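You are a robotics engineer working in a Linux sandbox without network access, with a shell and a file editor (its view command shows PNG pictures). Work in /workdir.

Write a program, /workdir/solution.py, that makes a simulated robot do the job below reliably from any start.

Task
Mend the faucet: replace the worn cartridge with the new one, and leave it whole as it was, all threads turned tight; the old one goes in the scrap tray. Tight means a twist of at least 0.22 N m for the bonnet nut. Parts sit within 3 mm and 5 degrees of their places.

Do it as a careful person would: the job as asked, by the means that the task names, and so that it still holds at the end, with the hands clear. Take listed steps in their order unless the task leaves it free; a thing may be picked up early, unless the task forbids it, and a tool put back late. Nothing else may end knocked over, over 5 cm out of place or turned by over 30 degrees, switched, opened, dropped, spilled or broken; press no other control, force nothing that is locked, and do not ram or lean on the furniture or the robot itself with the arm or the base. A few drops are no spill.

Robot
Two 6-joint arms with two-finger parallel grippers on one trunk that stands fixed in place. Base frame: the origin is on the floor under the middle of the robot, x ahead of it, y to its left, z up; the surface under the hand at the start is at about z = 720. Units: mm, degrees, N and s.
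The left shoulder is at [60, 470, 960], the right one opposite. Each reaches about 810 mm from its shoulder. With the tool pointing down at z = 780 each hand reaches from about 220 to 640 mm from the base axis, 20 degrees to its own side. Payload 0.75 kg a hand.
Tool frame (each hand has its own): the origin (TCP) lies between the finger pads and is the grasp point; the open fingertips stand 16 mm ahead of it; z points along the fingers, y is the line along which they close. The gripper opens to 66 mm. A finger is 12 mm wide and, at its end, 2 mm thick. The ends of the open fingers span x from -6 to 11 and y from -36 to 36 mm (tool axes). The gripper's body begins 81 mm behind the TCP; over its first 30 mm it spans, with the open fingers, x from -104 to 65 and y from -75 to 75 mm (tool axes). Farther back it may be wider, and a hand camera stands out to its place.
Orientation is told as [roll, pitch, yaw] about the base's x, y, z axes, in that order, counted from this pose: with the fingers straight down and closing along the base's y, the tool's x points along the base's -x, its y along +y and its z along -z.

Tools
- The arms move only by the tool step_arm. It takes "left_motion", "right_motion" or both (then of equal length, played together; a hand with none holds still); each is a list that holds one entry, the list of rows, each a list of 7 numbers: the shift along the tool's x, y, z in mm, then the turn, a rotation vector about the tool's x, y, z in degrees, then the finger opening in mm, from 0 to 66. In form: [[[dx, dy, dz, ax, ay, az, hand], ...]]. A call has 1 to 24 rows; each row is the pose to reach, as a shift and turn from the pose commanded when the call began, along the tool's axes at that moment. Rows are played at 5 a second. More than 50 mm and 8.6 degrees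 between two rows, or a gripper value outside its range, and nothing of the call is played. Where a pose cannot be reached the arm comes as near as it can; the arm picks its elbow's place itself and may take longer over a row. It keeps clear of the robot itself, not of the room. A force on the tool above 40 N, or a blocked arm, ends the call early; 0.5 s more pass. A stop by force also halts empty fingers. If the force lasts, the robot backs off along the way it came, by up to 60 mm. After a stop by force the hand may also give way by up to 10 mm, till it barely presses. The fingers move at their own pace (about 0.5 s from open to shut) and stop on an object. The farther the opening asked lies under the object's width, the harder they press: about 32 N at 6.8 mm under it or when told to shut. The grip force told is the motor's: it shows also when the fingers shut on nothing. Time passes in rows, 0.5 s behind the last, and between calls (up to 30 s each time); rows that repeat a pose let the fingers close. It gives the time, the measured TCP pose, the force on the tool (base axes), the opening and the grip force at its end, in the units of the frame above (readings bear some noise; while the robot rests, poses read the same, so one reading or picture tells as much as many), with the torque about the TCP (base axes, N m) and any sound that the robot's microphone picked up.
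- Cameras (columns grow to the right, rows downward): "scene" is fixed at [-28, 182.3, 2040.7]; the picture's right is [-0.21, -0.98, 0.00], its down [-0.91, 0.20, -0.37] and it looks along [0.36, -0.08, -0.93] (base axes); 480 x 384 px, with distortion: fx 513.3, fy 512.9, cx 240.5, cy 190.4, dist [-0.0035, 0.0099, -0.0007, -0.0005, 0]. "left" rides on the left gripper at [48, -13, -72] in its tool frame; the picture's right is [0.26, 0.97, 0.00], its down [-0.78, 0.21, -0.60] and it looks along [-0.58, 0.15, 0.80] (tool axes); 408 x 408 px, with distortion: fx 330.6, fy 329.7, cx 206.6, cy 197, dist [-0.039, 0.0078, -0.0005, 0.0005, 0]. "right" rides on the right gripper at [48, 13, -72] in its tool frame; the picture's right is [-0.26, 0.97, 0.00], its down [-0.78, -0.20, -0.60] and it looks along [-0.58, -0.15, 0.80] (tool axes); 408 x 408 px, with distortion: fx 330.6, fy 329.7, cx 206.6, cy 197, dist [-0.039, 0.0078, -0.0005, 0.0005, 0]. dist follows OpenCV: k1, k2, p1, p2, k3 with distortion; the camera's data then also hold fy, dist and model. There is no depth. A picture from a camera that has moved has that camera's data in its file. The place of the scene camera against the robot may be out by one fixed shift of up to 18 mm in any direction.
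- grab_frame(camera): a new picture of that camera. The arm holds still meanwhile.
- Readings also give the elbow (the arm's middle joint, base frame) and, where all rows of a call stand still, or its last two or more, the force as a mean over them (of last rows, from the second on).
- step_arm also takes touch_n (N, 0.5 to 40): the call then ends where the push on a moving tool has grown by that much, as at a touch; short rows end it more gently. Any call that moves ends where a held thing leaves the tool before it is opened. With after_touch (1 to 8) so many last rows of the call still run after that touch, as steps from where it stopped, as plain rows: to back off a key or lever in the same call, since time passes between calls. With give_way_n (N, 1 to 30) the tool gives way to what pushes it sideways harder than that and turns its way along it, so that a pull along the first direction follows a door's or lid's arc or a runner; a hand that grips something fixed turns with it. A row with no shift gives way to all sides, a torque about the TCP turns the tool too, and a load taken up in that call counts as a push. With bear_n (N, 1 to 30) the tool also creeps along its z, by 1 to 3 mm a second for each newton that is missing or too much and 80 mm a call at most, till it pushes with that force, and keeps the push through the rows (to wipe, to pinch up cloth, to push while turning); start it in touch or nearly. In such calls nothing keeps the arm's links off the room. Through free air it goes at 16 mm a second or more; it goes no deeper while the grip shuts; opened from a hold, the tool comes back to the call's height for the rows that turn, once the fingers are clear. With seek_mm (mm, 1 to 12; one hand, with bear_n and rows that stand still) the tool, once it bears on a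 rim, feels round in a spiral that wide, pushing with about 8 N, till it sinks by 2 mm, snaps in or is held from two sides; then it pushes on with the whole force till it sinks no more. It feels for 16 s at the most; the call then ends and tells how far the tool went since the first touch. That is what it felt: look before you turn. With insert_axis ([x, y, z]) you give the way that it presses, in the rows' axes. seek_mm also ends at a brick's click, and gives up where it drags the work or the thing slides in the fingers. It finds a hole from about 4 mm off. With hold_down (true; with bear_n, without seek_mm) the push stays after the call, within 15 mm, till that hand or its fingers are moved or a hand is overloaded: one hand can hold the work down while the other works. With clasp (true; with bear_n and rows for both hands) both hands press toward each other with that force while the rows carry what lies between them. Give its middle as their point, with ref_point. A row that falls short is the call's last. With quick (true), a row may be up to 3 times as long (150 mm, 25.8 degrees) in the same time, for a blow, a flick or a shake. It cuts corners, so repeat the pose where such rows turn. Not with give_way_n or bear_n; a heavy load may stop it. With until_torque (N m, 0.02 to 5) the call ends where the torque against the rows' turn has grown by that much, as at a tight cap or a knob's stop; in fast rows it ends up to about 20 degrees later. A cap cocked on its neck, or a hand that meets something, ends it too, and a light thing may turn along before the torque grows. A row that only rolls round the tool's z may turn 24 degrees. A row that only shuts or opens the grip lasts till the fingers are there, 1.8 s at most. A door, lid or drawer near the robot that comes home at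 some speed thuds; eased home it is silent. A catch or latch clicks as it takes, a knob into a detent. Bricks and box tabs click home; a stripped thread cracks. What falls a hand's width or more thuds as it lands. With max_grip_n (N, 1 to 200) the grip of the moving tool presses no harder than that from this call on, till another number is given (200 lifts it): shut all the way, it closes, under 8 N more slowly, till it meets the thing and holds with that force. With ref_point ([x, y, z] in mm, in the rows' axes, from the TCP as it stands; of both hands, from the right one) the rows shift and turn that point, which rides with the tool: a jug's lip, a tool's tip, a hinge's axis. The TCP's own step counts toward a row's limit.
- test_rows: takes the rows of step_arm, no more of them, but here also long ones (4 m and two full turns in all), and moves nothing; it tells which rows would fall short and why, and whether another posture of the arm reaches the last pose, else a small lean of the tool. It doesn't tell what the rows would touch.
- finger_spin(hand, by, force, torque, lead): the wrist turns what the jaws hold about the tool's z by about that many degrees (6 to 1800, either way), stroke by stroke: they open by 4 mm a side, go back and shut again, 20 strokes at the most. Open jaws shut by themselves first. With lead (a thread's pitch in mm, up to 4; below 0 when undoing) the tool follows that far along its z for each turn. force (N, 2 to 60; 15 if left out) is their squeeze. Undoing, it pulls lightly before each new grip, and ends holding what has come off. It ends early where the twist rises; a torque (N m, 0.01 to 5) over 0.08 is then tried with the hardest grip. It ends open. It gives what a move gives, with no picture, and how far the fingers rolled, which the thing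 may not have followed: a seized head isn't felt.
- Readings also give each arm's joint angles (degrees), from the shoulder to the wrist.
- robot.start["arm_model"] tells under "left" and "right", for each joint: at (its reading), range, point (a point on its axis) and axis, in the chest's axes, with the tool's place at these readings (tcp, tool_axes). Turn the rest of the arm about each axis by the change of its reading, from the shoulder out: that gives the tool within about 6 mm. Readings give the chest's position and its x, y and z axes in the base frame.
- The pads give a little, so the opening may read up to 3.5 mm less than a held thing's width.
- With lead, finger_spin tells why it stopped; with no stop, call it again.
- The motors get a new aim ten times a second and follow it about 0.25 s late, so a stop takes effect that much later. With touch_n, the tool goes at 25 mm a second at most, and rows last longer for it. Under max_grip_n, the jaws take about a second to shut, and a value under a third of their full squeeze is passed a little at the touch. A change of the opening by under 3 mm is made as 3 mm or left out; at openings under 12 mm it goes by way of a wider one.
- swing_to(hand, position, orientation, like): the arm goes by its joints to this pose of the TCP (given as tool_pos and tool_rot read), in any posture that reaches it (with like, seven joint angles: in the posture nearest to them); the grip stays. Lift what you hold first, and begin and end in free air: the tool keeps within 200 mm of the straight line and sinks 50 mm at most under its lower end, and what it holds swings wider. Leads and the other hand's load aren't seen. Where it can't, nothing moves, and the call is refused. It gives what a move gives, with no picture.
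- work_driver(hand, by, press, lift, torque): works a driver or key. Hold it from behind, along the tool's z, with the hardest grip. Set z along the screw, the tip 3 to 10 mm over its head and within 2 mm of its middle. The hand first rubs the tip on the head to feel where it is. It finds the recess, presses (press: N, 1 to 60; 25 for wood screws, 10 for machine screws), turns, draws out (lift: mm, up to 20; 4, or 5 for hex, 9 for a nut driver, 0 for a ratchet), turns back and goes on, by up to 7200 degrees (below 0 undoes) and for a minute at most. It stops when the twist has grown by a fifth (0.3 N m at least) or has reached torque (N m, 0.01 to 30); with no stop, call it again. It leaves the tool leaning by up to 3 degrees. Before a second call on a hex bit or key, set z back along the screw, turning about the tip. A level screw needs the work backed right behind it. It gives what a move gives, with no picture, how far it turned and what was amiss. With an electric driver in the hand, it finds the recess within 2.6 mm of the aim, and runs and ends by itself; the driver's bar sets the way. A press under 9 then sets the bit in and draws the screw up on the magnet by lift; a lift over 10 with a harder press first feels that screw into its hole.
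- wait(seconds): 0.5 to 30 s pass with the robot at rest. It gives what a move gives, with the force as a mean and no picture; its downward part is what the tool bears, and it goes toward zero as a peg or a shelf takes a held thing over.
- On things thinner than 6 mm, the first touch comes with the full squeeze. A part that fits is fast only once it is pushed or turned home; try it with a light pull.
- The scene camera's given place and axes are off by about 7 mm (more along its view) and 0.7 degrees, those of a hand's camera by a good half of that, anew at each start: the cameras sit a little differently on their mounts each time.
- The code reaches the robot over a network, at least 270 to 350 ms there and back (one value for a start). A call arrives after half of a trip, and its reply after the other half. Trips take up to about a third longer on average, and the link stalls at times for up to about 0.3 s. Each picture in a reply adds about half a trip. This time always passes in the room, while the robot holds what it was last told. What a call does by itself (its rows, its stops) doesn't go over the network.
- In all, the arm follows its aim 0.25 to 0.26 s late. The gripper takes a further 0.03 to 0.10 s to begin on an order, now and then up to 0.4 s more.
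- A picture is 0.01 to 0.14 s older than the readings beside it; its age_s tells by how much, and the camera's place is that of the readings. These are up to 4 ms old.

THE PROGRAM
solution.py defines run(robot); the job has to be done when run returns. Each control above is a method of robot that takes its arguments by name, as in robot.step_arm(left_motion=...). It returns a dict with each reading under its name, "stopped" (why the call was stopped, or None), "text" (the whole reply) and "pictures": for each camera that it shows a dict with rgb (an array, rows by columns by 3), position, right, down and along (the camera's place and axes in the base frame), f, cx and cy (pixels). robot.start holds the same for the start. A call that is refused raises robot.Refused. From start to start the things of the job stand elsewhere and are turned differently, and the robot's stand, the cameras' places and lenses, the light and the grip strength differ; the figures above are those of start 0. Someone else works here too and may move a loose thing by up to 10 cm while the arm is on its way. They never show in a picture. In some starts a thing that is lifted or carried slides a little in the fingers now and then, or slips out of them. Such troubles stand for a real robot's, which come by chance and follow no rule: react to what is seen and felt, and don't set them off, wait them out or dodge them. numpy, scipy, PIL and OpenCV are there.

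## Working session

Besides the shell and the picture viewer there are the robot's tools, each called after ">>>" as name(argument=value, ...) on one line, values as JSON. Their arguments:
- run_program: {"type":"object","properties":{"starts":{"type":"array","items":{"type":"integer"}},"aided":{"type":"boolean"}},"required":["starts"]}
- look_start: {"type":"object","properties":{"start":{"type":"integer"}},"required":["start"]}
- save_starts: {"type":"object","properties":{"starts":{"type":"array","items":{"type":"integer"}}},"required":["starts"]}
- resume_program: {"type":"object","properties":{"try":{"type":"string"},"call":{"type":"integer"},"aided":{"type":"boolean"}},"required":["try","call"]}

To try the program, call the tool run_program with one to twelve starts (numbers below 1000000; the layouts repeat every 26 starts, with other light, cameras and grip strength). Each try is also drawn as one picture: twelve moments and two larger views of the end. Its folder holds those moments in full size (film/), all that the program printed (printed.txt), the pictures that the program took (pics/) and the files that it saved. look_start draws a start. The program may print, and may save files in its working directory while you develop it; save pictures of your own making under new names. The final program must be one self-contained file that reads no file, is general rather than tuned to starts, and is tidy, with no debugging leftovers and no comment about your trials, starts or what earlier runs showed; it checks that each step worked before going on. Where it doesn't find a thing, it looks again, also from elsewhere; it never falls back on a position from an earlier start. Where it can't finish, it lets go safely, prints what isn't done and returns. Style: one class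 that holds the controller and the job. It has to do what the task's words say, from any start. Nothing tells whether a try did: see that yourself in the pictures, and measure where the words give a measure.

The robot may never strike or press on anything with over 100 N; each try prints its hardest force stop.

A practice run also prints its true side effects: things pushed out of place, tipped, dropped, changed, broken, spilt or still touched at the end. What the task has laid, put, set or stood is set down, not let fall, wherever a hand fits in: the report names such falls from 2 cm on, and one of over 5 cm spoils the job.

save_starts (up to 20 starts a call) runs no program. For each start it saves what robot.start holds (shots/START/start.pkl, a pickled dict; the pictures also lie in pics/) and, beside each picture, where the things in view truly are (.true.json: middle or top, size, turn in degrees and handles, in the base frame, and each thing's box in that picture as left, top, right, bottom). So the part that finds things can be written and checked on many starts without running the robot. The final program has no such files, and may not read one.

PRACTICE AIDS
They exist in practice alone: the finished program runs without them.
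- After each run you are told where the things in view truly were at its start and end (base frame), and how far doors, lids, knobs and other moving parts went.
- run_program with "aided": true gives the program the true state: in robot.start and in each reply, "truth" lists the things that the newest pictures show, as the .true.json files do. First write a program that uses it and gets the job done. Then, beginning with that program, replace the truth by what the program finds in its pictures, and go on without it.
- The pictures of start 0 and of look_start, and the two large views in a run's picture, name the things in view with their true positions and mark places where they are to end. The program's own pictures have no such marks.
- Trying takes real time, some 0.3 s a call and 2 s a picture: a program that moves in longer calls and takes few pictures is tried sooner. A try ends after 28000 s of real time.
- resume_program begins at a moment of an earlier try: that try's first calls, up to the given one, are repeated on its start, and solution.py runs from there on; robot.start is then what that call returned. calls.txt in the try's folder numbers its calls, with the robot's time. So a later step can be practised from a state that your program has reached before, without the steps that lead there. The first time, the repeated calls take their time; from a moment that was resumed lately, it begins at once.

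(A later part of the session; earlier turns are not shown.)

View /workdir/v/t.png

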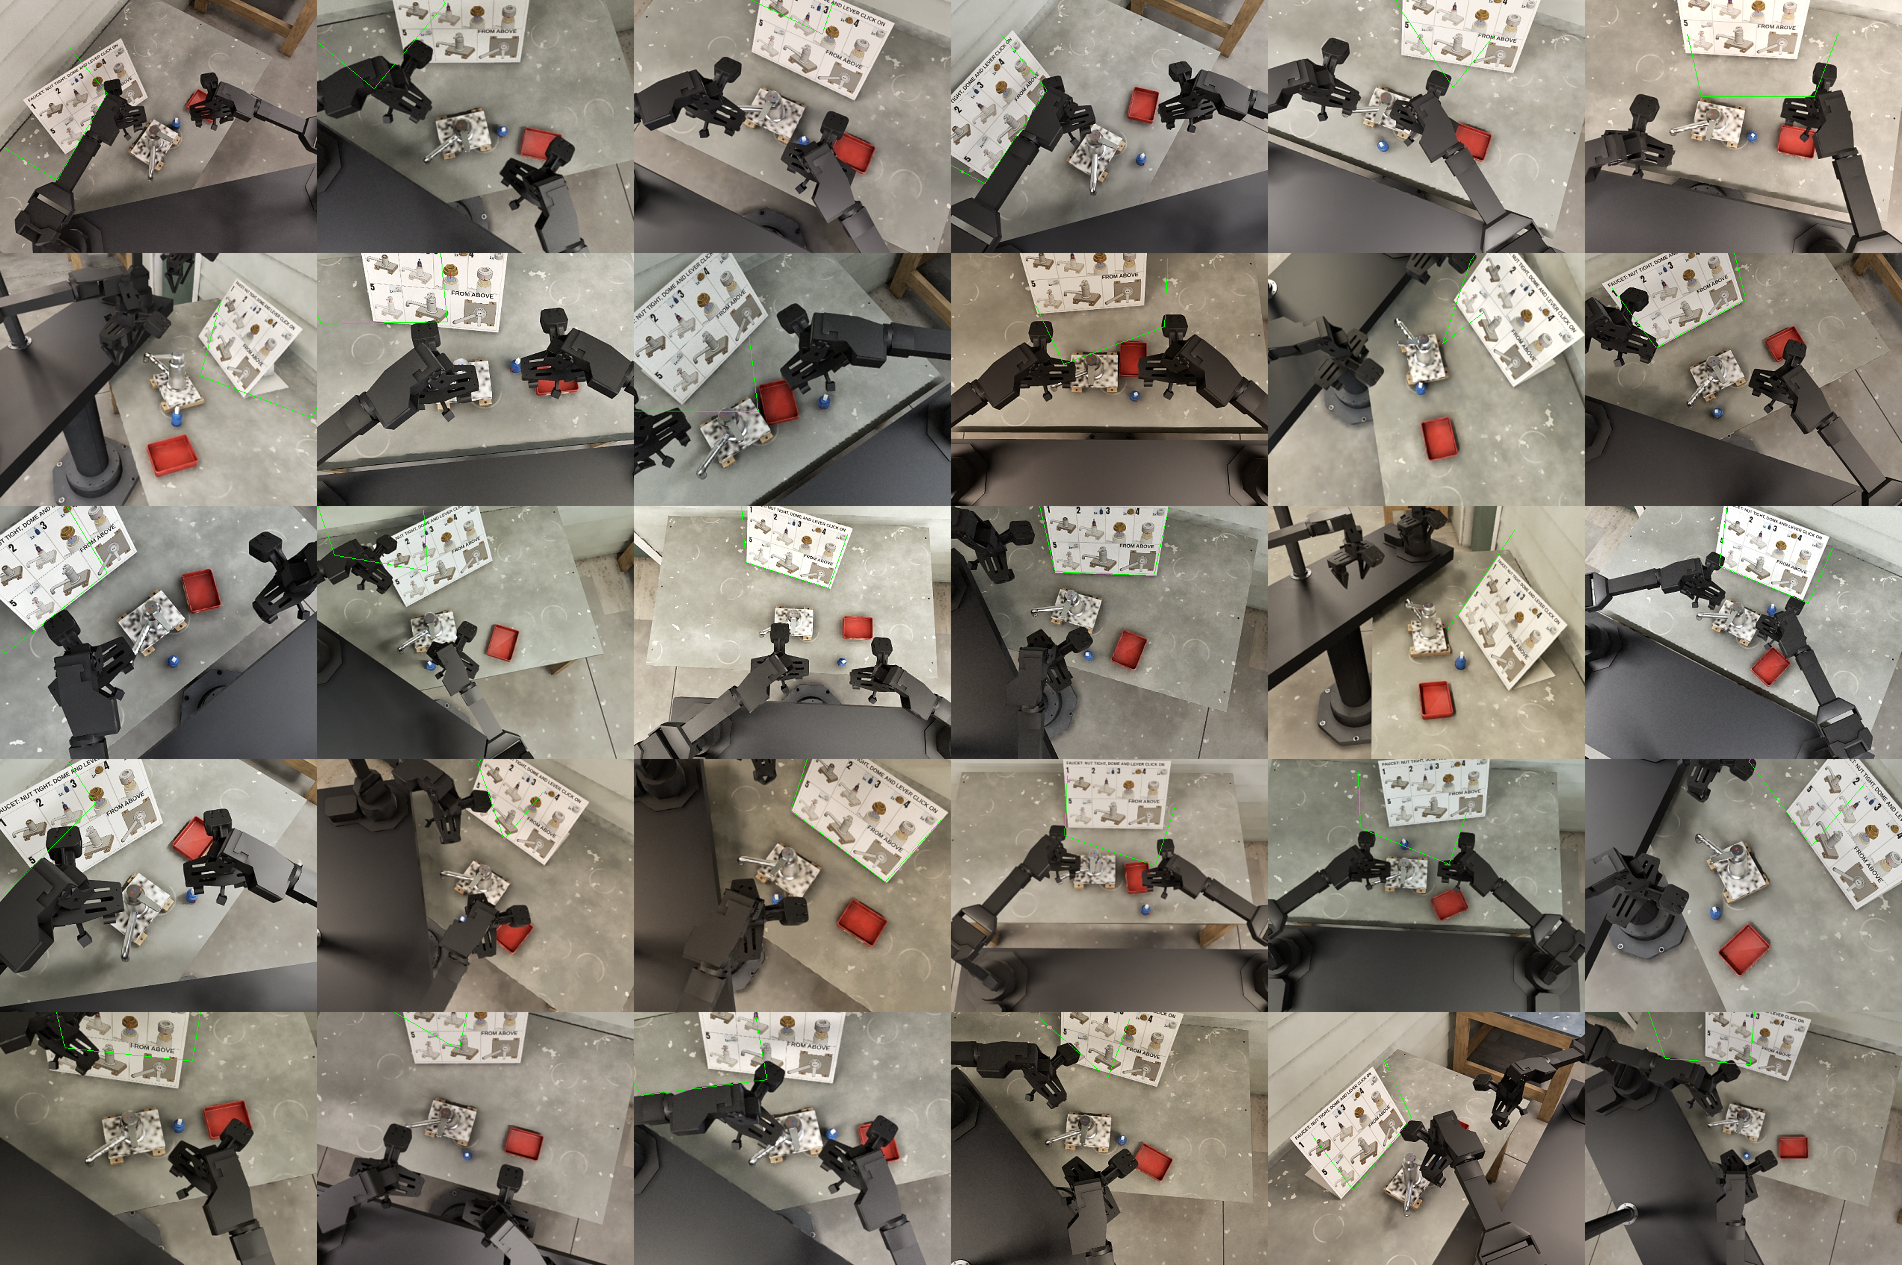

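```bash
cd /workdir; ls; ls dev src runs; cat src/p1.py
```

```text
dev
pics
runs
shots
solution.py
src
start0
v
dev:
__pycache__
a1.py
a10.py
a11.py
a12.py
a13.py
a14.py
a2.py
a3.py
a4.py
a5.py
a6.py
a7.py
a8.py
a9.py
ba.py
ba4.pkl
c4.py
e1.py
e10.py
e11.py
e12.py
e2.py
e3.py
e4.py
e5.py
e6.py
e7.py
e8.py
e9.py
ef.py
g1.npy
g1.py
g2.py
kin.py
lib0.py
sh.py
sm.py
t1.py
vz.py

runs:
003_start4
004_start4
005_start4
006_start4
007_start4
008_start4
009_start4
010_start4
011_start4
012_start4
013_start4
013_start9
014_start4

src:
p1.py
"""Mend a faucet: strip it, scrap the worn cartridge, fit the new one and build it up again.

Units are mm, degrees and N. Poses are 4 x 4 matrices. A part's frame has its origin in the
middle of its underside, z up, and x toward its key or handle.
"""
import itertools

import cv2
import numpy as np
from scipy.optimize import least_squares
from scipy.spatial.transform import Rotation

TABLE = 720.0
HANDS = ("left", "right")
JOINTS = [0, 1, 3, 4, 5, 6]
UP = np.array([0.0, 0.0, 1.0])
FINGERS_DOWN = np.diag([-1.0, 1.0, -1.0, 1.0])
STIFFNESS = np.array([1.6, 1.75, 2.2, 0.3, 0.6, 0.13])  # of the joints, N m a degree
WRIST = 200.0  # from the wrist's centre to the TCP
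REACH = 596.0  # from the shoulder to the wrist's centre
OPEN = 66.0
# How far an arm may be off: joint zeros, shift and tilt of its foot, shift and turn of its camera.
ARM_ERROR = np.array([1.5, 1.2, 1.2, 3, 3, 2, 3, 3, 3, .3, .3, .1, 4, 4, 5, .4, .4, .4])


# ---------------------------------------------------------------- poses

def pose(shift=(0, 0, 0), turn=(0, 0, 0)):
    matrix = np.eye(4)
    matrix[:3, :3] = cv2.Rodrigues(np.radians(np.asarray(turn, float)))[0]
    matrix[:3, 3] = shift
    return matrix


def upright(place, yaw=0.0):
    return pose(place, (0, 0, yaw))


def inverse(matrix):
    return np.linalg.inv(matrix)


def carry(matrix, points):
    return np.asarray(points, float) @ matrix[:3, :3].T + matrix[:3, 3]


def raised(matrix, height):
    return pose((0, 0, height)) @ matrix


def rotvec(matrix):
    return Rotation.from_matrix(matrix[:3, :3]).as_rotvec(degrees=True)


def nudged(matrix, step):
    """The pose shifted and turned along its own axes."""
    return matrix @ pose(step[:3], step[3:])


def between(first, second):
    """The step that takes the first pose to the second, along the first one's axes."""
    step = inverse(first) @ second
    return np.r_[step[:3, 3], rotvec(step)]


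def yaw_of(matrix):
    return np.degrees(np.arctan2(matrix[1, 0] - matrix[0, 1], matrix[0, 0] + matrix[1, 1]))


def tilt_of(matrix):
    return np.degrees(np.arccos(np.clip(matrix[2, 2], -1, 1)))


def wrapped(angle):
    return (angle + 180) % 360 - 180


def norm(vector, axis=None):
    return np.linalg.norm(vector, axis=axis)


# ---------------------------------------------------------------- shapes

def rectangle(x0, x1, y0, y1):
    return [(x0, y0), (x1, y0), (x1, y1), (x0, y1)]


def turned(corners, angle):
    return [tuple(carry(upright((0, 0, 0), angle), (x, y, 0))[:2]) for x, y in corners]


# wall: (radius, z) up the outside. hole: (radius, z of its floor). rings: edges (radius, z, x, y).
# blocks: (corners, bottom, top, rise along x, which edges show: top, bottom, vertical).
CARTRIDGE = dict(
    wall=[(17.5, 0), (17.5, 34.5), (12, 34.6), (12, 49.5)],
    rings=[(17.5, 3, 0, 0), (17.5, 34.5, 0, 0), (12, 49.5, 0, 0)],
    blocks=[(rectangle(-5, 5, -5, 5), 49.5, 75.9, 0, "tbv"), (rectangle(16, 20.4, -2.3, 2.3), 1, 32.5, 0, "tv")])
SHAPES = dict(
    faucet=dict(
        wall=[(36, 38.6), (36, 42), (28.4, 47), (28.4, 120), (22.9, 120.1), (22.9, 129)],
        hole=(18.3, 95.4),
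        rings=[(36, 38.6, 0, 0), (28.4, 120, 0, 0), (22.9, 129, 0, 0), (18.3, 126.6, 0, 0),
               (3.2, 95.4, -3.8, 7), (3.2, 95.4, -3.8, -7)],
        blocks=[(rectangle(-59.3, 59.3, -84.6, 84.6), 14, 38.6, 0, "t"),
                (rectangle(-80, 80, 45, 80), 0, 14, 0, ""), (rectangle(-80, 80, -80, -45), 0, 14, 0, ""),
                (turned(rectangle(20, 160, -11, 11), -68), 75, 118, 0, "")]),
    lever=dict(
        wall=[(21.8, 0), (21.8, 21.4), (16.9, 28.8)],
        rings=[(21.8, 0, 0, 0), (21.8, 21.4, 0, 0), (16.9, 28.8, 0, 0), (2.9, 28.8, 0, 5), (2.9, 28.8, 0, -5)],
        blocks=[(rectangle(15, 82, -9.3, 9.3), 16, 22.3, 0.11, "t")]),
    dome=dict(
        wall=[(28.4, 0), (28.4, 25), (24.4, 30), (13.3, 32)],
        hole=(13.3, -1),
        rings=[(28.4, 0, 0, 0), (28.4, 25, 0, 0), (24.4, 30, 0, 0), (13.3, 32, 0, 0)]),
    nut=dict(
        wall=[(25.5, 0), (25.5, 11.4)],
        hole=(12.4, -1),
        rings=[(25.5, 0, 0, 0), (25.5, 11.4, 0, 0), (12.4, 22.4, 0, 0)],
        blocks=[([turned([(20.8, 0)], a)[0] for a in range(0, 360, 60)], 10, 22.4, 0, "t")]),
    worn=CARTRIDGE,
    new=CARTRIDGE,
    tray=dict(
        blocks=[(rectangle(-65, 65, 45, 50), 0, 28, 0, "t"), (rectangle(-65, 65, -50, -45), 0, 28, 0, "t"),
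                (rectangle(60, 65, -50, 50), 0, 28, 0, "t"), (rectangle(-65, -60, -50, 50), 0, 28, 0, "t")]),
    leaflet=dict(
        blocks=[(rectangle(0, 110, -215, 215), -10, 10, 2.5, "")]))

# seat: height of its underside on the faucet. grip: height of the TCP above its underside.
# width: what the jaws close on. period: the turn after which it looks the same.
PARTS = dict(
    lever=dict(seat=153.0, grip=21.0, width=43.6, top=38.0, period=360),
    dome=dict(seat=120.0, grip=23.0, width=56.8, top=32.0, period=0),
    nut=dict(seat=121.0, grip=20.0, width=51.0, top=22.4, period=60),
    worn=dict(seat=94.5, grip=69.0, width=10.0, top=77.0, period=360),
    new=dict(seat=94.5, grip=69.0, width=10.0, top=77.0, period=360))


def finger_shape(width):
    """The edges of the two fingers that the hand's camera sees, in the tool frame."""
    lines = []
    for side in (-1, 1):
        flip = np.array([1, side, 1])
        inner = width / 2 + 0.05
        lines += [(flip * (8.6, inner + 3.1, 13), flip * (12.6, inner + 11.8, -7)),
                  (flip * (7.0, inner, 16), flip * (-0.8, inner, 16)),
                  (flip * (-2.8, inner + 0.3, 13), flip * (-19.6, inner + 5.0, -34))]
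    return dict(lines=lines)


def outline(shape, eye):
    """Points on a shape's edges and contours as seen from the eye, with the edges' directions."""
    points, along = [], []
    lines = list(shape.get("lines", []))
    for radius, z, x, y in shape.get("rings", []):
        t = np.linspace(0, 2 * np.pi, max(16, int(2.5 * radius)), endpoint=False)
        points.append(np.c_[x + radius * np.cos(t), y + radius * np.sin(t), z + 0 * t])
        along.append(np.c_[-np.sin(t), np.cos(t), 0 * t])
    wall = shape.get("wall", [])
    for (r0, z0), (r1, z1) in zip(wall, wall[1:]):
        if z1 - z0 > 9 and r0 == r1:
            spread = np.arccos(min(1, r0 / (np.hypot(*eye[:2]) + 1e-6)))
            for t in np.arctan2(eye[1], eye[0]) + np.array([-spread, spread]):
                lines.append([(r0 * np.cos(t), r0 * np.sin(t), z) for z in (z0, z1)])
    for corners, bottom, top, rise, shown in shape.get("blocks", []):
        for a, b in zip(corners, corners[1:] + corners[:1]):
            for kind, ends in (("t", ((a, top), (b, top))), ("b", ((a, bottom), (b, bottom))),
                               ("v", ((a, bottom), (a, top)))):
                if kind in shown:
                    lines.append([(x, y, z + rise * x) for (x, y), z in ends])
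    for a, b in np.array(lines, float):
        count = max(2, int(0.7 * norm(b - a) ** 0.8))
        points.append(a + np.linspace(0, 1, count + 2)[1:-1, None] * (b - a))
        along.append(np.tile((b - a) / norm(b - a), (count, 1)))
    return np.vstack(points), np.vstack(along)


def inside(shape, points, skin=0.3):
    x, y, z = np.moveaxis(points, -1, 0)
    radius = np.hypot(x, y)
    solid = np.zeros(x.shape, bool)
    if "wall" in shape:
        r, h = np.array(shape["wall"], float).T
        solid = (z > h[0] + skin) & (z < h[-1] - skin) & (radius < np.interp(z + skin, h, r) - skin)
    for corners, bottom, top, rise, _ in shape.get("blocks", []):
        block = (z - rise * x > bottom + skin) & (z - rise * x < top - skin)
        for (xa, ya), (xb, yb) in zip(corners, corners[1:] + corners[:1]):
            block &= (xb - xa) * (y - ya) - (yb - ya) * (x - xa) > skin * np.hypot(xb - xa, yb - ya)
        solid |= block
    if "hole" in shape:
        solid &= (radius > shape["hole"][0] + skin) | (z < shape["hole"][1] - skin)
    return solid


def hidden(points, eye, solids):
    """Which points one of the solids (shape, pose) hides from the eye."""
    toward = (eye - points) / norm(eye - points, 1)[:, None]
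    rays = points[:, None] + np.r_[1:12:1.5, 13:40:3, 40:190:6][None, :, None] * toward[:, None]
    covered = np.zeros(len(points), bool)
    for shape, place in solids:
        covered |= inside(shape, carry(inverse(place), rays)).any(1)
    return covered


# ---------------------------------------------------------------- pictures

def camera_pose(picture):
    matrix = np.eye(4)
    axes = np.array([picture[key] for key in ("right", "down", "along")], float).T
    matrix[:3, :3] = Rotation.from_matrix(axes).as_matrix()
    matrix[:3, 3] = picture["position"]
    return matrix


def make_view(picture, camera):
    """A picture made ready for measuring: its edge strengths and its colours with the cast taken out."""
    rgb = cv2.GaussianBlur(np.float32(picture["rgb"]), (0, 0), 0.8)
    gx, gy = (cv2.Scharr(rgb, -1, *order, scale=1 / 32) for order in ((1, 0), (0, 1)))
    lit = rgb[rgb.min(2) > 0.5 * np.percentile(rgb.min(2), 80)]
    return dict(
        camera=camera,
        focus=np.array([picture["f"], picture.get("fy", picture["f"])]),
        centre=np.array([picture["cx"], picture["cy"]]),
        dist=np.array(picture.get("dist", np.zeros(5)), float),
        colour=rgb / np.float32(np.median(lit, 0)),
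        tensor=np.dstack([(gx * gx - gy * gy).mean(2), 2 * (gx * gy).mean(2)]),
        grain=max(2.5, 2.2 * float(np.median(np.sqrt((gx * gx + gy * gy).mean(2))))),
        free=np.pad(np.ones(np.array(rgb.shape[:2]) - 6, np.float32), 3))


def project(view, points):
    local = carry(inverse(view["camera"]), points)
    x, y = np.moveaxis(np.clip(local[..., :2] / np.maximum(local[..., 2:], 1), -1.5, 1.5), -1, 0)
    k1, k2, p1, p2, k3 = view["dist"]
    r = x * x + y * y
    scale = 1 + r * (k1 + r * (k2 + r * k3))
    bent = np.stack([x * scale + 2 * p1 * x * y + p2 * (r + 2 * x * x),
                     y * scale + p1 * (r + 2 * y * y) + 2 * p2 * x * y], -1)
    return bent * view["focus"] + view["centre"]


def sight_line(view, pixel):
    flat = np.array([[(pixel - view["centre"]) / view["focus"]]])
    return view["camera"][:3, :3] @ np.r_[cv2.undistortPoints(flat, np.eye(3), view["dist"]).ravel(), 1]


def on_level(view, pixel, z):
    """Where the line of sight through a pixel meets the height z."""
    eye, line = view["camera"][:3, 3], sight_line(view, pixel)
    return eye + line * (z - eye[2]) / min(line[2], -1e-3)


def sample(image, pixels):
    flat = np.float32(pixels).reshape(-1, 2)
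    grid = np.pad(flat, ((0, -len(flat) % 1024 or 1024), (0, 0))).reshape(-1, 1024, 2)
    values = cv2.remap(image, grid, None, cv2.INTER_LINEAR).reshape(-1, *image.shape[2:])
    return values[:len(flat)].reshape(*pixels.shape[:-1], *image.shape[2:])


def across(tensor, normal):
    """The strength of edges that have this normal."""
    nx, ny = np.moveaxis(normal, -1, 0)
    return np.sqrt(np.maximum(tensor[..., 0] * (nx * nx - ny * ny) + tensor[..., 1] * 2 * nx * ny, 0))


def drawn(view, place, points, along):
    """Where edge points fall in the picture, and the edges' normals there."""
    pixels = project(view, carry(place, points))
    tangent = project(view, carry(place, points + 0.2 * along)) - pixels
    return pixels, tangent[:, ::-1] * (1, -1) / (norm(tangent, 1)[:, None] + 1e-9)


def seen_edges(view, group, place, blockers):
    """The edge points of a rigid group of (shape, pose) that nothing solid hides, in the group's frame."""
    eye = carry(inverse(place), view["camera"][:3, 3])
    edges = [(local, *outline(shape, carry(inverse(local), eye))) for shape, local in group]
    points = np.vstack([carry(local, p) for local, p, _ in edges])
    along = np.vstack([t @ local[:3, :3].T for local, _, t in edges])
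    shown = ~hidden(points, eye, group + [(shape, inverse(place) @ at) for shape, at in blockers])
    return points[shown], along[shown]


def nearest_edges(view, pixels, normals, reach):
    """For each point: how far along its normal the likeliest edge lies, and how clear that edge is."""
    steps = np.arange(-reach - 1, reach + 1.1, 0.5)
    scan = pixels[:, None] + steps[None, :, None] * normals[:, None]
    sideways = normals[:, None, ::-1] * (1, -1)
    profile = sum(across(sample(view["tensor"], scan + k * sideways), normals[:, None]) for k in (-1.2, 0, 1.2)) / 3
    profile = (profile[:, :-2] + 2 * profile[:, 1:-1] + profile[:, 2:]) / 4
    before, peak, after, steps = profile[:, :-2], profile[:, 1:-1], profile[:, 2:], steps[2:-2]
    clear = peak ** 2 / (peak ** 2 + view["grain"] ** 2) * ((peak >= before) & (peak > after))
    best = np.arange(len(pixels)), (clear * np.exp(-(steps / reach) ** 2)).argmax(1)
    bend = np.minimum(before[best] - 2 * peak[best] + after[best], -1e-6)
    return steps[best[1]] + np.clip(0.25 * (before[best] - after[best]) / bend, -0.5, 0.5), clear[best]


def refine(view, group, start, expected, spread, blockers=()):
    """Pull a pose onto the picture's edges. Gives the pose, its covariance and the share of edges found."""
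    place, prior = start, np.diag(1 / np.square(spread))
    for reach, renew in ((6, True), (4, False), (3, True), (2, False), (2, False)):
        if renew:
            points, along = seen_edges(view, group, place, blockers)
            free = sample(view["free"], project(view, carry(place, points))) > 0.9
            if free.sum() < 20:
                return dict(pose=start, cov=inverse(prior), support=0.0, shown=0.0)
            points, along = points[free], along[free]
        pixels, normals = drawn(view, place, points, along)
        offsets, clear = nearest_edges(view, pixels, normals, reach)
        slopes = np.array([((project(view, carry(nudged(place, step), points)) - pixels) * normals).sum(1) * 100
                           for step in np.eye(6) / 100]).T
        step, pull = np.zeros(6), prior @ between(place, expected)
        for softness in (0.5, 0.5, 0.3, 0.3, 0.3):
            misfit = offsets - slopes @ step
            weights = clear / (1 + (misfit / (softness * reach)) ** 2) ** 2
            information = slopes.T @ (slopes * weights[:, None]) + prior
            step = np.linalg.solve(information, slopes.T @ (weights * offsets) + pull)
        place = nudged(place, step)
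    return dict(pose=place, cov=inverse(information), support=float(np.mean(clear * (abs(misfit) < 1))),
                shown=float(free.mean()))


def edge_maps(view, margin=120):
    """For twelve directions: how much an edge near each pixel stands out from its surroundings."""
    if "maps" not in view:
        maps = []
        for angle in np.radians(np.arange(0, 180, 15)):
            strength = np.float32(across(view["tensor"], np.array([np.cos(angle), np.sin(angle)]))) ** 2
            clear = cv2.dilate(strength / (strength + 2 * view["grain"] ** 2), np.ones((2, 2)), anchor=(0, 0))
            contrast = cv2.GaussianBlur(clear, (0, 0), 1) - cv2.GaussianBlur(clear, (0, 0), 7)
            maps.append(np.pad(contrast * view["free"], margin))
        view["maps"] = np.array(maps)
    return view["maps"], margin


def search(view, group, expected, spread, window, tries, blockers=()):
    """Slide the outlines of poses near the expected one over the picture. Gives (score, pose), best first."""
    points, along = seen_edges(view, group, expected, blockers)
    if len(points) < 20:
        return []
    thin = max(1, len(points) // 160)
    points, along = points[::thin], along[::thin]
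    maps, margin = edge_maps(view)
    patches = np.lib.stride_tricks.sliding_window_view(maps, (2 * window + 1,) * 2, (1, 2))
    steps = np.random.default_rng(0).uniform(-1.8, 1.8, (tries, 6)) * spread
    steps[0] = 0
    middle, results = points.mean(0), []
    anchor = carry(expected, middle)
    for step in steps:
        place = nudged(expected, step)
        depth = anchor - view["camera"][:3, 3]
        depth /= norm(depth)
        centre = anchor + depth * (depth @ (place[:3, 3] - expected[:3, 3]))
        place[:3, 3] += centre - carry(place, middle)
        pixels, normals = drawn(view, place, points, along)
        u, v = np.clip(np.int32(np.round(pixels)) + margin - window, 0, np.array(patches.shape[2:0:-1]) - 1).T
        bins = np.int32(np.round(np.degrees(np.arctan2(normals[:, 1], normals[:, 0])) / 15)) % 12
        votes = patches[bins, v, u].mean(0)
        dv, du = np.unravel_index(votes.argmax(), votes.shape)
        results.append((float(votes.max()), place, centre, np.array([du, dv]) - window))
    best = []
    for score, place, centre, shift in sorted(results, key=lambda result: -result[0])[:4]:
        pixel = project(view, centre)
        distance = carry(inverse(view["camera"]), centre)[2]
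        best.append((score, pose((sight_line(view, pixel + shift) - sight_line(view, pixel)) * distance) @ place))
    return best


def locate(view, group, expected, spread, window, tries, blockers=()):
    """The pose near the expected one that the picture's edges bear out best."""
    starts = [expected] + [place for _, place in search(view, group, expected, spread, window, tries, blockers)]
    fits = [refine(view, group, start, expected, spread, blockers) for start in starts]
    return max(fits, key=lambda fit: fit["support"] * min(1, 0.5 + fit["shown"]))


def tints(view):
    """How red, blue and yellow each pixel is."""
    if "tints" not in view:
        r, g, b = np.moveaxis(view["colour"], -1, 0)
        level = view["colour"].max(2) + 0.15
        view["tints"] = dict(red=(r - g - np.maximum(g - b, 0)) / level, blue=(b - r) / level,
                             yellow=(np.minimum(r, 1.3 * g) - b) / level)
    return view["tints"]


def blobs(mask, least):
    """(pixel, area) of a mask's patches, the largest first."""
    count, _, stats, centres = cv2.connectedComponentsWithStats(np.uint8(mask))
    found = [(centres[i], stats[i, 4]) for i in range(1, count) if stats[i, 4] >= least]
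    return sorted(found, key=lambda blob: -blob[1])


def lever_dots(view, z):
    """Poses of a lever whose red and blue dots would lie at the height z."""
    reds, blues = (blobs(tints(view)[name] * view["free"] > 0.22, 6)[:25] for name in ("red", "blue"))
    found = []
    for (red, red_area), (blue, blue_area) in itertools.product(reds, blues):
        a, b = on_level(view, red, z), on_level(view, blue, z)
        size = 2 * np.sqrt(red_area / np.pi) / (norm(red - blue) + 1e-6)
        misfit = abs(np.log(norm(b - a) / 10 + 1e-6)) + abs(np.log(red_area / blue_area)) / 3 + abs(size - 0.58)
        if misfit < 0.7:
            yaw = np.degrees(np.arctan2(b[1] - a[1], b[0] - a[0])) - 90
            found.append((misfit, upright((a + b) / 2 - 28.8 * UP, yaw)))
    return [place for _, place in sorted(found, key=lambda item: item[0])]


PLAN_CORNER, PLAN_CELL, PLAN_SIZE = np.array([150.0, -600.0]), 4.0, (190, 300)


def plan_of(view, image, z):
    """An image of the view laid out on the level z, with x down the rows and y along them."""
    cells = np.stack(np.indices(PLAN_SIZE), -1) * PLAN_CELL + PLAN_CORNER
    return sample(image, project(view, np.dstack([cells, np.full(PLAN_SIZE, z)])))


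def match_patches(plan, patches, yaws, count=1, allowed=1):
    """Where on a plan a pattern of weighted rectangles (x0, x1, y0, y1, weight) answers best."""
    half = int(max(np.hypot(max(map(abs, p[:2])), max(map(abs, p[2:4]))) for p in patches) / PLAN_CELL) + 1
    grid = np.dstack([*(np.indices((2 * half + 1,) * 2) - half) * PLAN_CELL, np.zeros((2 * half + 1,) * 2)])
    answers = []
    for yaw in yaws:
        x, y, _ = np.moveaxis(carry(upright((0, 0, 0), -yaw), grid), -1, 0)
        masks = [((x >= x0) & (x <= x1) & (y >= y0) & (y <= y1), weight) for x0, x1, y0, y1, weight in patches]
        kernel = sum(mask * weight / mask.sum() for mask, weight in masks)
        answers.append(cv2.filter2D(np.float32(plan), -1, np.float32(kernel)))
    best, turn, found = np.max(answers, 0) * allowed, np.argmax(answers, 0), []
    for _ in range(count):
        cell = np.unravel_index(best.argmax(), best.shape)
        found.append((float(best[cell]), upright((*(np.array(cell) * PLAN_CELL + PLAN_CORNER), TABLE), yaws[turn[cell]])))
        cv2.circle(best, (int(cell[1]), int(cell[0])), 30, -1, -1)
    return found


def framed(half_x, half_y, rim, weight):
    """A rectangle that counts for a place, in a frame that counts against it."""
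    x, y = half_x + rim, half_y + rim
    return [(-half_x, half_x, -half_y, half_y, 1), (half_x + 6, x, -y, y, -weight / 4), (-x, -half_x - 6, -y, y, -weight / 4),
            (-x, x, half_y + 6, y, -weight / 4), (-x, x, -y, -half_y - 6, -weight / 4)]


def slab_guesses(view):
    """Where the faucet's speckled slab may lie: a bright, mottled patch with plain table around it."""
    grey = np.log(plan_of(view, view["colour"].min(2), TABLE + 39) + 0.25)
    smooth = cv2.GaussianBlur(grey, (0, 0), 1.0)
    specks = cv2.morphologyEx(smooth, cv2.MORPH_BLACKHAT, cv2.getStructuringElement(cv2.MORPH_ELLIPSE, (9, 9)))
    plain = plan_of(view, view["colour"].max(2) - view["colour"].min(2), TABLE + 39) < 0.25
    return match_patches(np.minimum(specks, 0.3) * plain, framed(56, 80, 50, 1.2), range(0, 180, 6), 3)


def leaflet_guess(view, faucet):
    """The foot of the leaflet: a long edge behind the faucet with white paper beyond it."""
    white = np.log(plan_of(view, view["colour"].min(2), TABLE) + 0.1)
    white = cv2.morphologyEx(white, cv2.MORPH_CLOSE, np.ones((5, 5)))
    cells = np.dstack([np.stack(np.indices(PLAN_SIZE), -1) * PLAN_CELL + PLAN_CORNER, np.zeros(PLAN_SIZE)])
    x, y, _ = np.moveaxis(carry(inverse(faucet), cells), -1, 0)
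    pattern = [(4, 24, -200, 200, 1), (24, 80, -200, 200, 0.3), (-24, -4, -200, 200, -1),
               (4, 40, 220, 260, -0.15), (4, 40, -260, -220, -0.15)]
    yaws = yaw_of(faucet) + 180 + np.arange(-40, 41, 2)
    return match_patches(white, pattern, yaws, 1, np.float32((x < -110) & (x > -400) & (abs(y) < 250)))[0]


def tray_guess(view):
    red = plan_of(view, np.float32(tints(view)["red"] > 0.25), TABLE + 20)
    return match_patches(red, framed(62, 47, 30, 0.5), range(0, 180, 5))[0]


def tinted_spots(view, tint, z):
    """(strength, place) of the patches of a tint that have about the size of a part, the strongest first."""
    plan = plan_of(view, np.float32(np.clip(tints(view)[tint], 0, 0.6)), z)
    return match_patches(plan, framed(14, 14, 40, 1), [0], 4)
```

```bash
cd /workdir; cat dev/kin.py dev/lib0.py dev/vz.py dev/sh.py dev/t1.py; cat solution.py
```

```text
import numpy as np
from scipy.spatial.transform import Rotation as Rot
J=[0,1,3,4,5,6]
class Kin:
    def __init__(s,start,h):
        m=start['arm_model'][h]
        s.at=np.array(m['at'])[J]; s.ax=np.array(m['axis'])[J]; s.ax/=np.linalg.norm(s.ax,axis=1)[:,None]
        s.pt=np.array(m['point'])[J]+[0,0,960]; s.rng=np.array(m['range'])[J]
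        s.tcp=np.array(m['tcp'])+[0,0,960]; s.R=Rot.from_matrix(np.array(m['tool_axes']).T).as_matrix()
    def fk(s,q,jac=False):
        R=np.eye(3);t=np.zeros(3);A=[];P=[]
        Rs=Rot.from_rotvec(s.ax*np.radians(q-s.at)[:,None]).as_matrix()
        for i in range(6):
            A.append(R@s.ax[i]);P.append(R@s.pt[i]+t)
            t=t+R@(s.pt[i]-Rs[i]@s.pt[i]);R=R@Rs[i]
        p=R@s.tcp+t
        if jac:
            A=np.array(A);P=np.array(P)
            return p,R@s.R,np.vstack([np.cross(A,p-P).T*np.pi/180,A.T])
        return p,R@s.R
    def ik(s,p,R,q):
        q=np.array(q,float)
        for i in range(60):
            a,B,Jm=s.fk(q,True)
            e=np.r_[p-a,Rot.from_matrix(R@B.T).as_rotvec(degrees=True)*3]
            Jm=Jm*np.array([1,1,1,3,3,3])[:,None]
            d=np.linalg.solve(Jm.T@Jm+1e-2*np.eye(6),Jm.T@e)
            d*=min(1,15/ max(abs(d).max(),1e-9))
            q=np.clip(q+d,s.rng[:,0],s.rng[:,1])
            if abs(d).max()<1e-4: break
        return q,np.linalg.norm(e)
import numpy as np, pickle, os, time
from scipy.spatial.transform import Rotation as Rot
R0=np.diag([-1.,1.,-1.])
def rpy2R(r): return Rot.from_euler('xyz',r,degrees=True).as_matrix()@R0
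def R2rpy(R): return Rot.from_matrix(R@R0).as_euler('xyz',degrees=True)
def rv(v): return Rot.from_rotvec(v,degrees=True).as_matrix()
def lg(R): return Rot.from_matrix(R).as_rotvec(degrees=True)
class B:
    def __init__(s,robot):
        s.r=robot; s.last=robot.start; s.log=[]; s.w={h:66. for h in('left','right')}
    def rec(s,name,o,show=True):
        s.last={**s.last,**o}; s.log.append((name,o))
        if show: print(name,'|',o['text'].replace('\n',' ; '),'| pics',list(o.get('pictures',{})))
        return o
    def pose(s,h): return np.array(s.last[h+'_tool_pos']),rpy2R(s.last[h+'_tool_rot'])
    def brief(s,h,name=''):
        o=s.last
        print(name,h,'t',o['t'],'p',o[h+'_tool_pos'],'r',o[h+'_tool_rot'],'F',o[h+'_ft_force'],'M',o[h+'_moment'],'w',o[h+'_width'],o[h+'_finger_force'],'stop',o['stopped'])
    def rel(s,h,d,dR=np.eye(3),w=None,step=25.,ang=6.,hold=0,show=False,name='rel',**kw):
        p,R=s.pose(h)
        if w is not None: s.w[h]=w
        dt=R.T@np.array(d,float); a=R.T@lg(dR)
        n=max(1,int(np.ceil(max(np.linalg.norm(dt)/step,np.linalg.norm(a)/ang))))
        if n+hold>24:
            s.rel(h,np.array(d)/2,rv(lg(dR)/2),w,step,ang,0,show,name,**kw)
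            return s.rel(h,np.array(d)/2,rv(lg(dR)/2),w,step,ang,hold,show,name,**kw)
        rows=[[*(dt*k/n),*(a*k/n),s.w[h]] for k in range(1,n+1)]
        rows+= [rows[-1]]*hold
        rows=[[float(x) for x in r] for r in rows]
        o=s.rec(name,s.r.step_arm(**{h+'_motion':[rows]},**kw),show)
        if not show: s.brief(h,name); X(o)
        return o
    def go(s,h,p,R,it=1,**kw):
        for i in range(it):
            q,Q=s.pose(h)
            o=s.rel(h,np.array(p)-q,R@Q.T,**kw)
        return o
    def pic(s,c,name='pic'):
        return s.rec(name,s.r.grab_frame(camera=c),False)
    def save(s):
        pickle.dump((s.r.start,s.log),open('log.pkl','wb'))
def truth(o,name):
    for t in o.get('truth',[]):
        if t['name']==name and 'centre' in t: return t
def fine(b,h,p,R,tol=1.0,n=6,**kw):
    for i in range(n):
        q,Q=b.pose(h)
        if np.linalg.norm(np.array(p)-q)<tol and np.linalg.norm(lg(R@Q.T))<0.6: break
        b.rel(h,np.array(p)-q,R@Q.T,**kw)
def Rz(a): return rv([0,0,a])
def Ry(a): return rv([0,a,0])
def Rx(a): return rv([a,0,0])
def T(o): print('   truth',[(t['name'],t['centre'],t['yaw'],t['tilt']) for t in o.get('truth',[]) if 'centre' in t and 'leaf' not in t['name'] and 'tray' not in t['name']])
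def X(o):
    l=[l for l in o['text'].split('\n') if not l.startswith(('left_','right_','chest','t:')) and 'joints allow' not in l and 'stops so far' not in l]
    if l: print('   >>',l)
D=rpy2R([0,0,0])
def roll(b,h,a,dz=0,step=20,hold=0,**kw):
    n=int(np.ceil(abs(a)/step))
    rows=[[0,0,float(dz*k/n),0,0,float(a*k/n),float(b.w[h])] for k in range(1,n+1)]
    rows+=[rows[-1]]*hold
    o=b.rec('roll',b.r.step_arm(**{h+'_motion':[rows]},**kw),False); b.brief(h,'roll'); X(o); return o
def TT(o,*names): print('   truth',[(t['name'],t['centre'],t['yaw'],t['tilt']) for t in o.get('truth',[]) if 'centre' in t and any(n in t['name'] for n in names)])
def setdown(b,h,n=14,st=6):
    still=0
    for i in range(n):
        z=b.pose(h)[0][2]; b.rel(h,[0,0,-st],step=3)
        still=still+1 if z-b.pose(h)[0][2]<1.2 else 0
        if still>=2: break
def tp(b,name):
    for t in b.last.get('truth',[]):
        if name in t['name'] and 'centre' in t: return np.array(t['centre']),t['yaw'],t['tilt']
import numpy as np, cv2, pickle, json, glob
from PIL import Image
def proj(c,P):
    P=np.atleast_2d(np.array(P,float))-np.array(c['position'])
    x=P@np.array(c['right']);y=P@np.array(c['down']);z=P@np.array(c['along'])
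    x=x/z;y=y/z;k1,k2,p1,p2,k3=c['dist'];r=x*x+y*y;g=1+k1*r+k2*r*r+k3*r**3
    xd=x*g+2*p1*x*y+p2*(r+2*x*x);yd=y*g+p1*(r+2*y*y)+2*p2*x*y
    return np.c_[c['f']*xd+c['cx'],c['fy']*yd+c['cy']]
def sheet(ims,path,n=4,s=1.0,labels=None):
    ims=[cv2.resize(np.ascontiguousarray(i),None,fx=s,fy=s,interpolation=cv2.INTER_CUBIC) for i in ims]
    h=max(i.shape[0] for i in ims);w=max(i.shape[1] for i in ims)
    n=min(n,len(ims))
    W=np.zeros((h*((len(ims)+n-1)//n),w*n,3),np.uint8)
    for k,i in enumerate(ims):
        if i.ndim==2: i=np.dstack([i]*3)
        if labels: cv2.putText(i,str(labels[k]),(3,14),0,.45,(255,255,0),1)
        W[h*(k//n):h*(k//n)+i.shape[0],w*(k%n):w*(k%n)+i.shape[1]]=i
    Image.fromarray(W).save(path)
def loadpics(run,cam='*'):
    out=[]
    for f in sorted(glob.glob(f'{run}/pics/*_{cam}.png')):
        c=json.load(open(f[:-4]+'.json')); c['rgb']=np.array(Image.open(f).convert('RGB')); c['name']=f.split('/')[-1][:-4]; out.append(c)
    return out
def circ(c,r,n=48):
    t=np.linspace(0,2*np.pi,n+1); return np.array(c)+np.c_[r*np.cos(t),r*np.sin(t),0*t]
def poly(im,uv,col=(0,255,0),s=1):
    cv2.polylines(im,[np.round(((uv+.5)*s-.5)*16).astype(np.int32)],False,col,1,cv2.LINE_AA,4)
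import sys; sys.path.insert(0,'/workdir/dev')
from vz import *
run=glob.glob('/workdir/runs/%03d_*'%int(sys.argv[1]))[0]; cam=sys.argv[2]; n=int(sys.argv[3]); s=float(sys.argv[4])
P=loadpics(run,cam if cam!='all' else '*')
if len(sys.argv)>5:
    a,b=map(int,sys.argv[5].split(':')); P=[c for c in P if a<=int(c['name'].split('_')[0])<=b]
else: P=[c for c in P if not c['name'].startswith('000')]
sheet([c['rgb'] for c in P],'/workdir/v/t.png',n,s,[c['name'] for c in P]); print([c['name'] for c in P])
import sys; sys.path[:0]=['/workdir/src','/workdir/dev']
from p1 import *; import pickle, time
from a6 import things; from vz import sheet
np.set_printoptions(precision=1,suppress=True,linewidth=220)
ims=[]
for s in range(40):
    st=pickle.load(open(f'shots/{s}/start.pkl','rb')); c=st['pictures']['scene']; v=make_view(c,camera_pose(c)); d=things(s)
    f=d.get('trim dome') or d.get('faucet lever'); F=np.array(f['centre'][:2]); a=np.radians(f['yaw']+90)
    if f['name']!='trim dome': F=F+30.5*np.array([np.cos(a),np.sin(a)])
    t=time.time(); G=slab_guesses(v); L=leaflet_guess(v,upright((*F,720),f['yaw']-90)); Tr=tray_guess(v); B=tinted_spots(v,'blue',745)
    print(s,[(round(a,3),int(norm(p[:2,3]-F))) for a,p in G],int(wrapped(2*(yaw_of(G[0][1])-f['yaw']-90))/2),'tray',round(Tr[0],2),'scrap tray' in d and int(norm(Tr[1][:2,3]-d['scrap tray']['centre'][:2])),'blue',[(round(a,2),'new cartridge' in d and int(norm(p[:2,3]-d['new cartridge']['centre'][:2]))) for a,p in B[:2]],'leaf %.2f'%L[0],'%.1fs'%(time.time()-t))
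    im=np.ascontiguousarray(c['rgb']); cv2.polylines(im,[np.int32(project(v,carry(L[1],[[110,210,275],[0,210,0],[0,-210,0],[110,-210,275]])))],False,(0,255,0)); ims.append(im)
sheet(ims[:30],'v/t.png',6,.66)
import sys; sys.path.insert(0,'/workdir/dev')
from lib0 import *
from kin import *
def run(robot):
    b=B(robot); h='left'; b.w[h]=0.
    rng=np.random.default_rng(1); data=[]
    b.rel(h,[0,0,40],step=5); b.rel(h,[-30,30,60],step=10); b.pic('left'); b.pic('scene')
    robot.swing_to(hand='right',position=[250,-450,1050],orientation=[0,0,0])
    K=Kin(pickle.load(open('/workdir/shots/4/start.pkl','rb')),h)
    n=0
    while n<110:
        if n<50: P=np.array([rng.uniform(260,440),rng.uniform(-50,400),rng.uniform(985,1080)])
        else: P=np.array([rng.uniform(260,420),rng.uniform(320,480),rng.uniform(800,980)])
        if n==50: P=np.array([300,380,1000.])
        if n==49: P=np.array([300,380,1020.])
        R=rv([*rng.normal(size=2)*(10 if n%2 else 1),0])@rpy2R([0,0,rng.uniform(-170,90)])
        q,e=K.ik(P,R,[45,30,70,0,80,45+R2rpy(R)[2]])
        if e>.5 or q[2]<25: continue
        try: o=robot.swing_to(hand=h,position=P.tolist(),orientation=R2rpy(R).tolist(),like=np.insert(q,2,0).tolist())
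        except robot.Refused as e: print(e); n+=1; continue
        o=robot.wait(seconds=.5); n+=1
        data.append(o); TT(o,'lever')
    pickle.dump(data,open('log.pkl','wb'))
```

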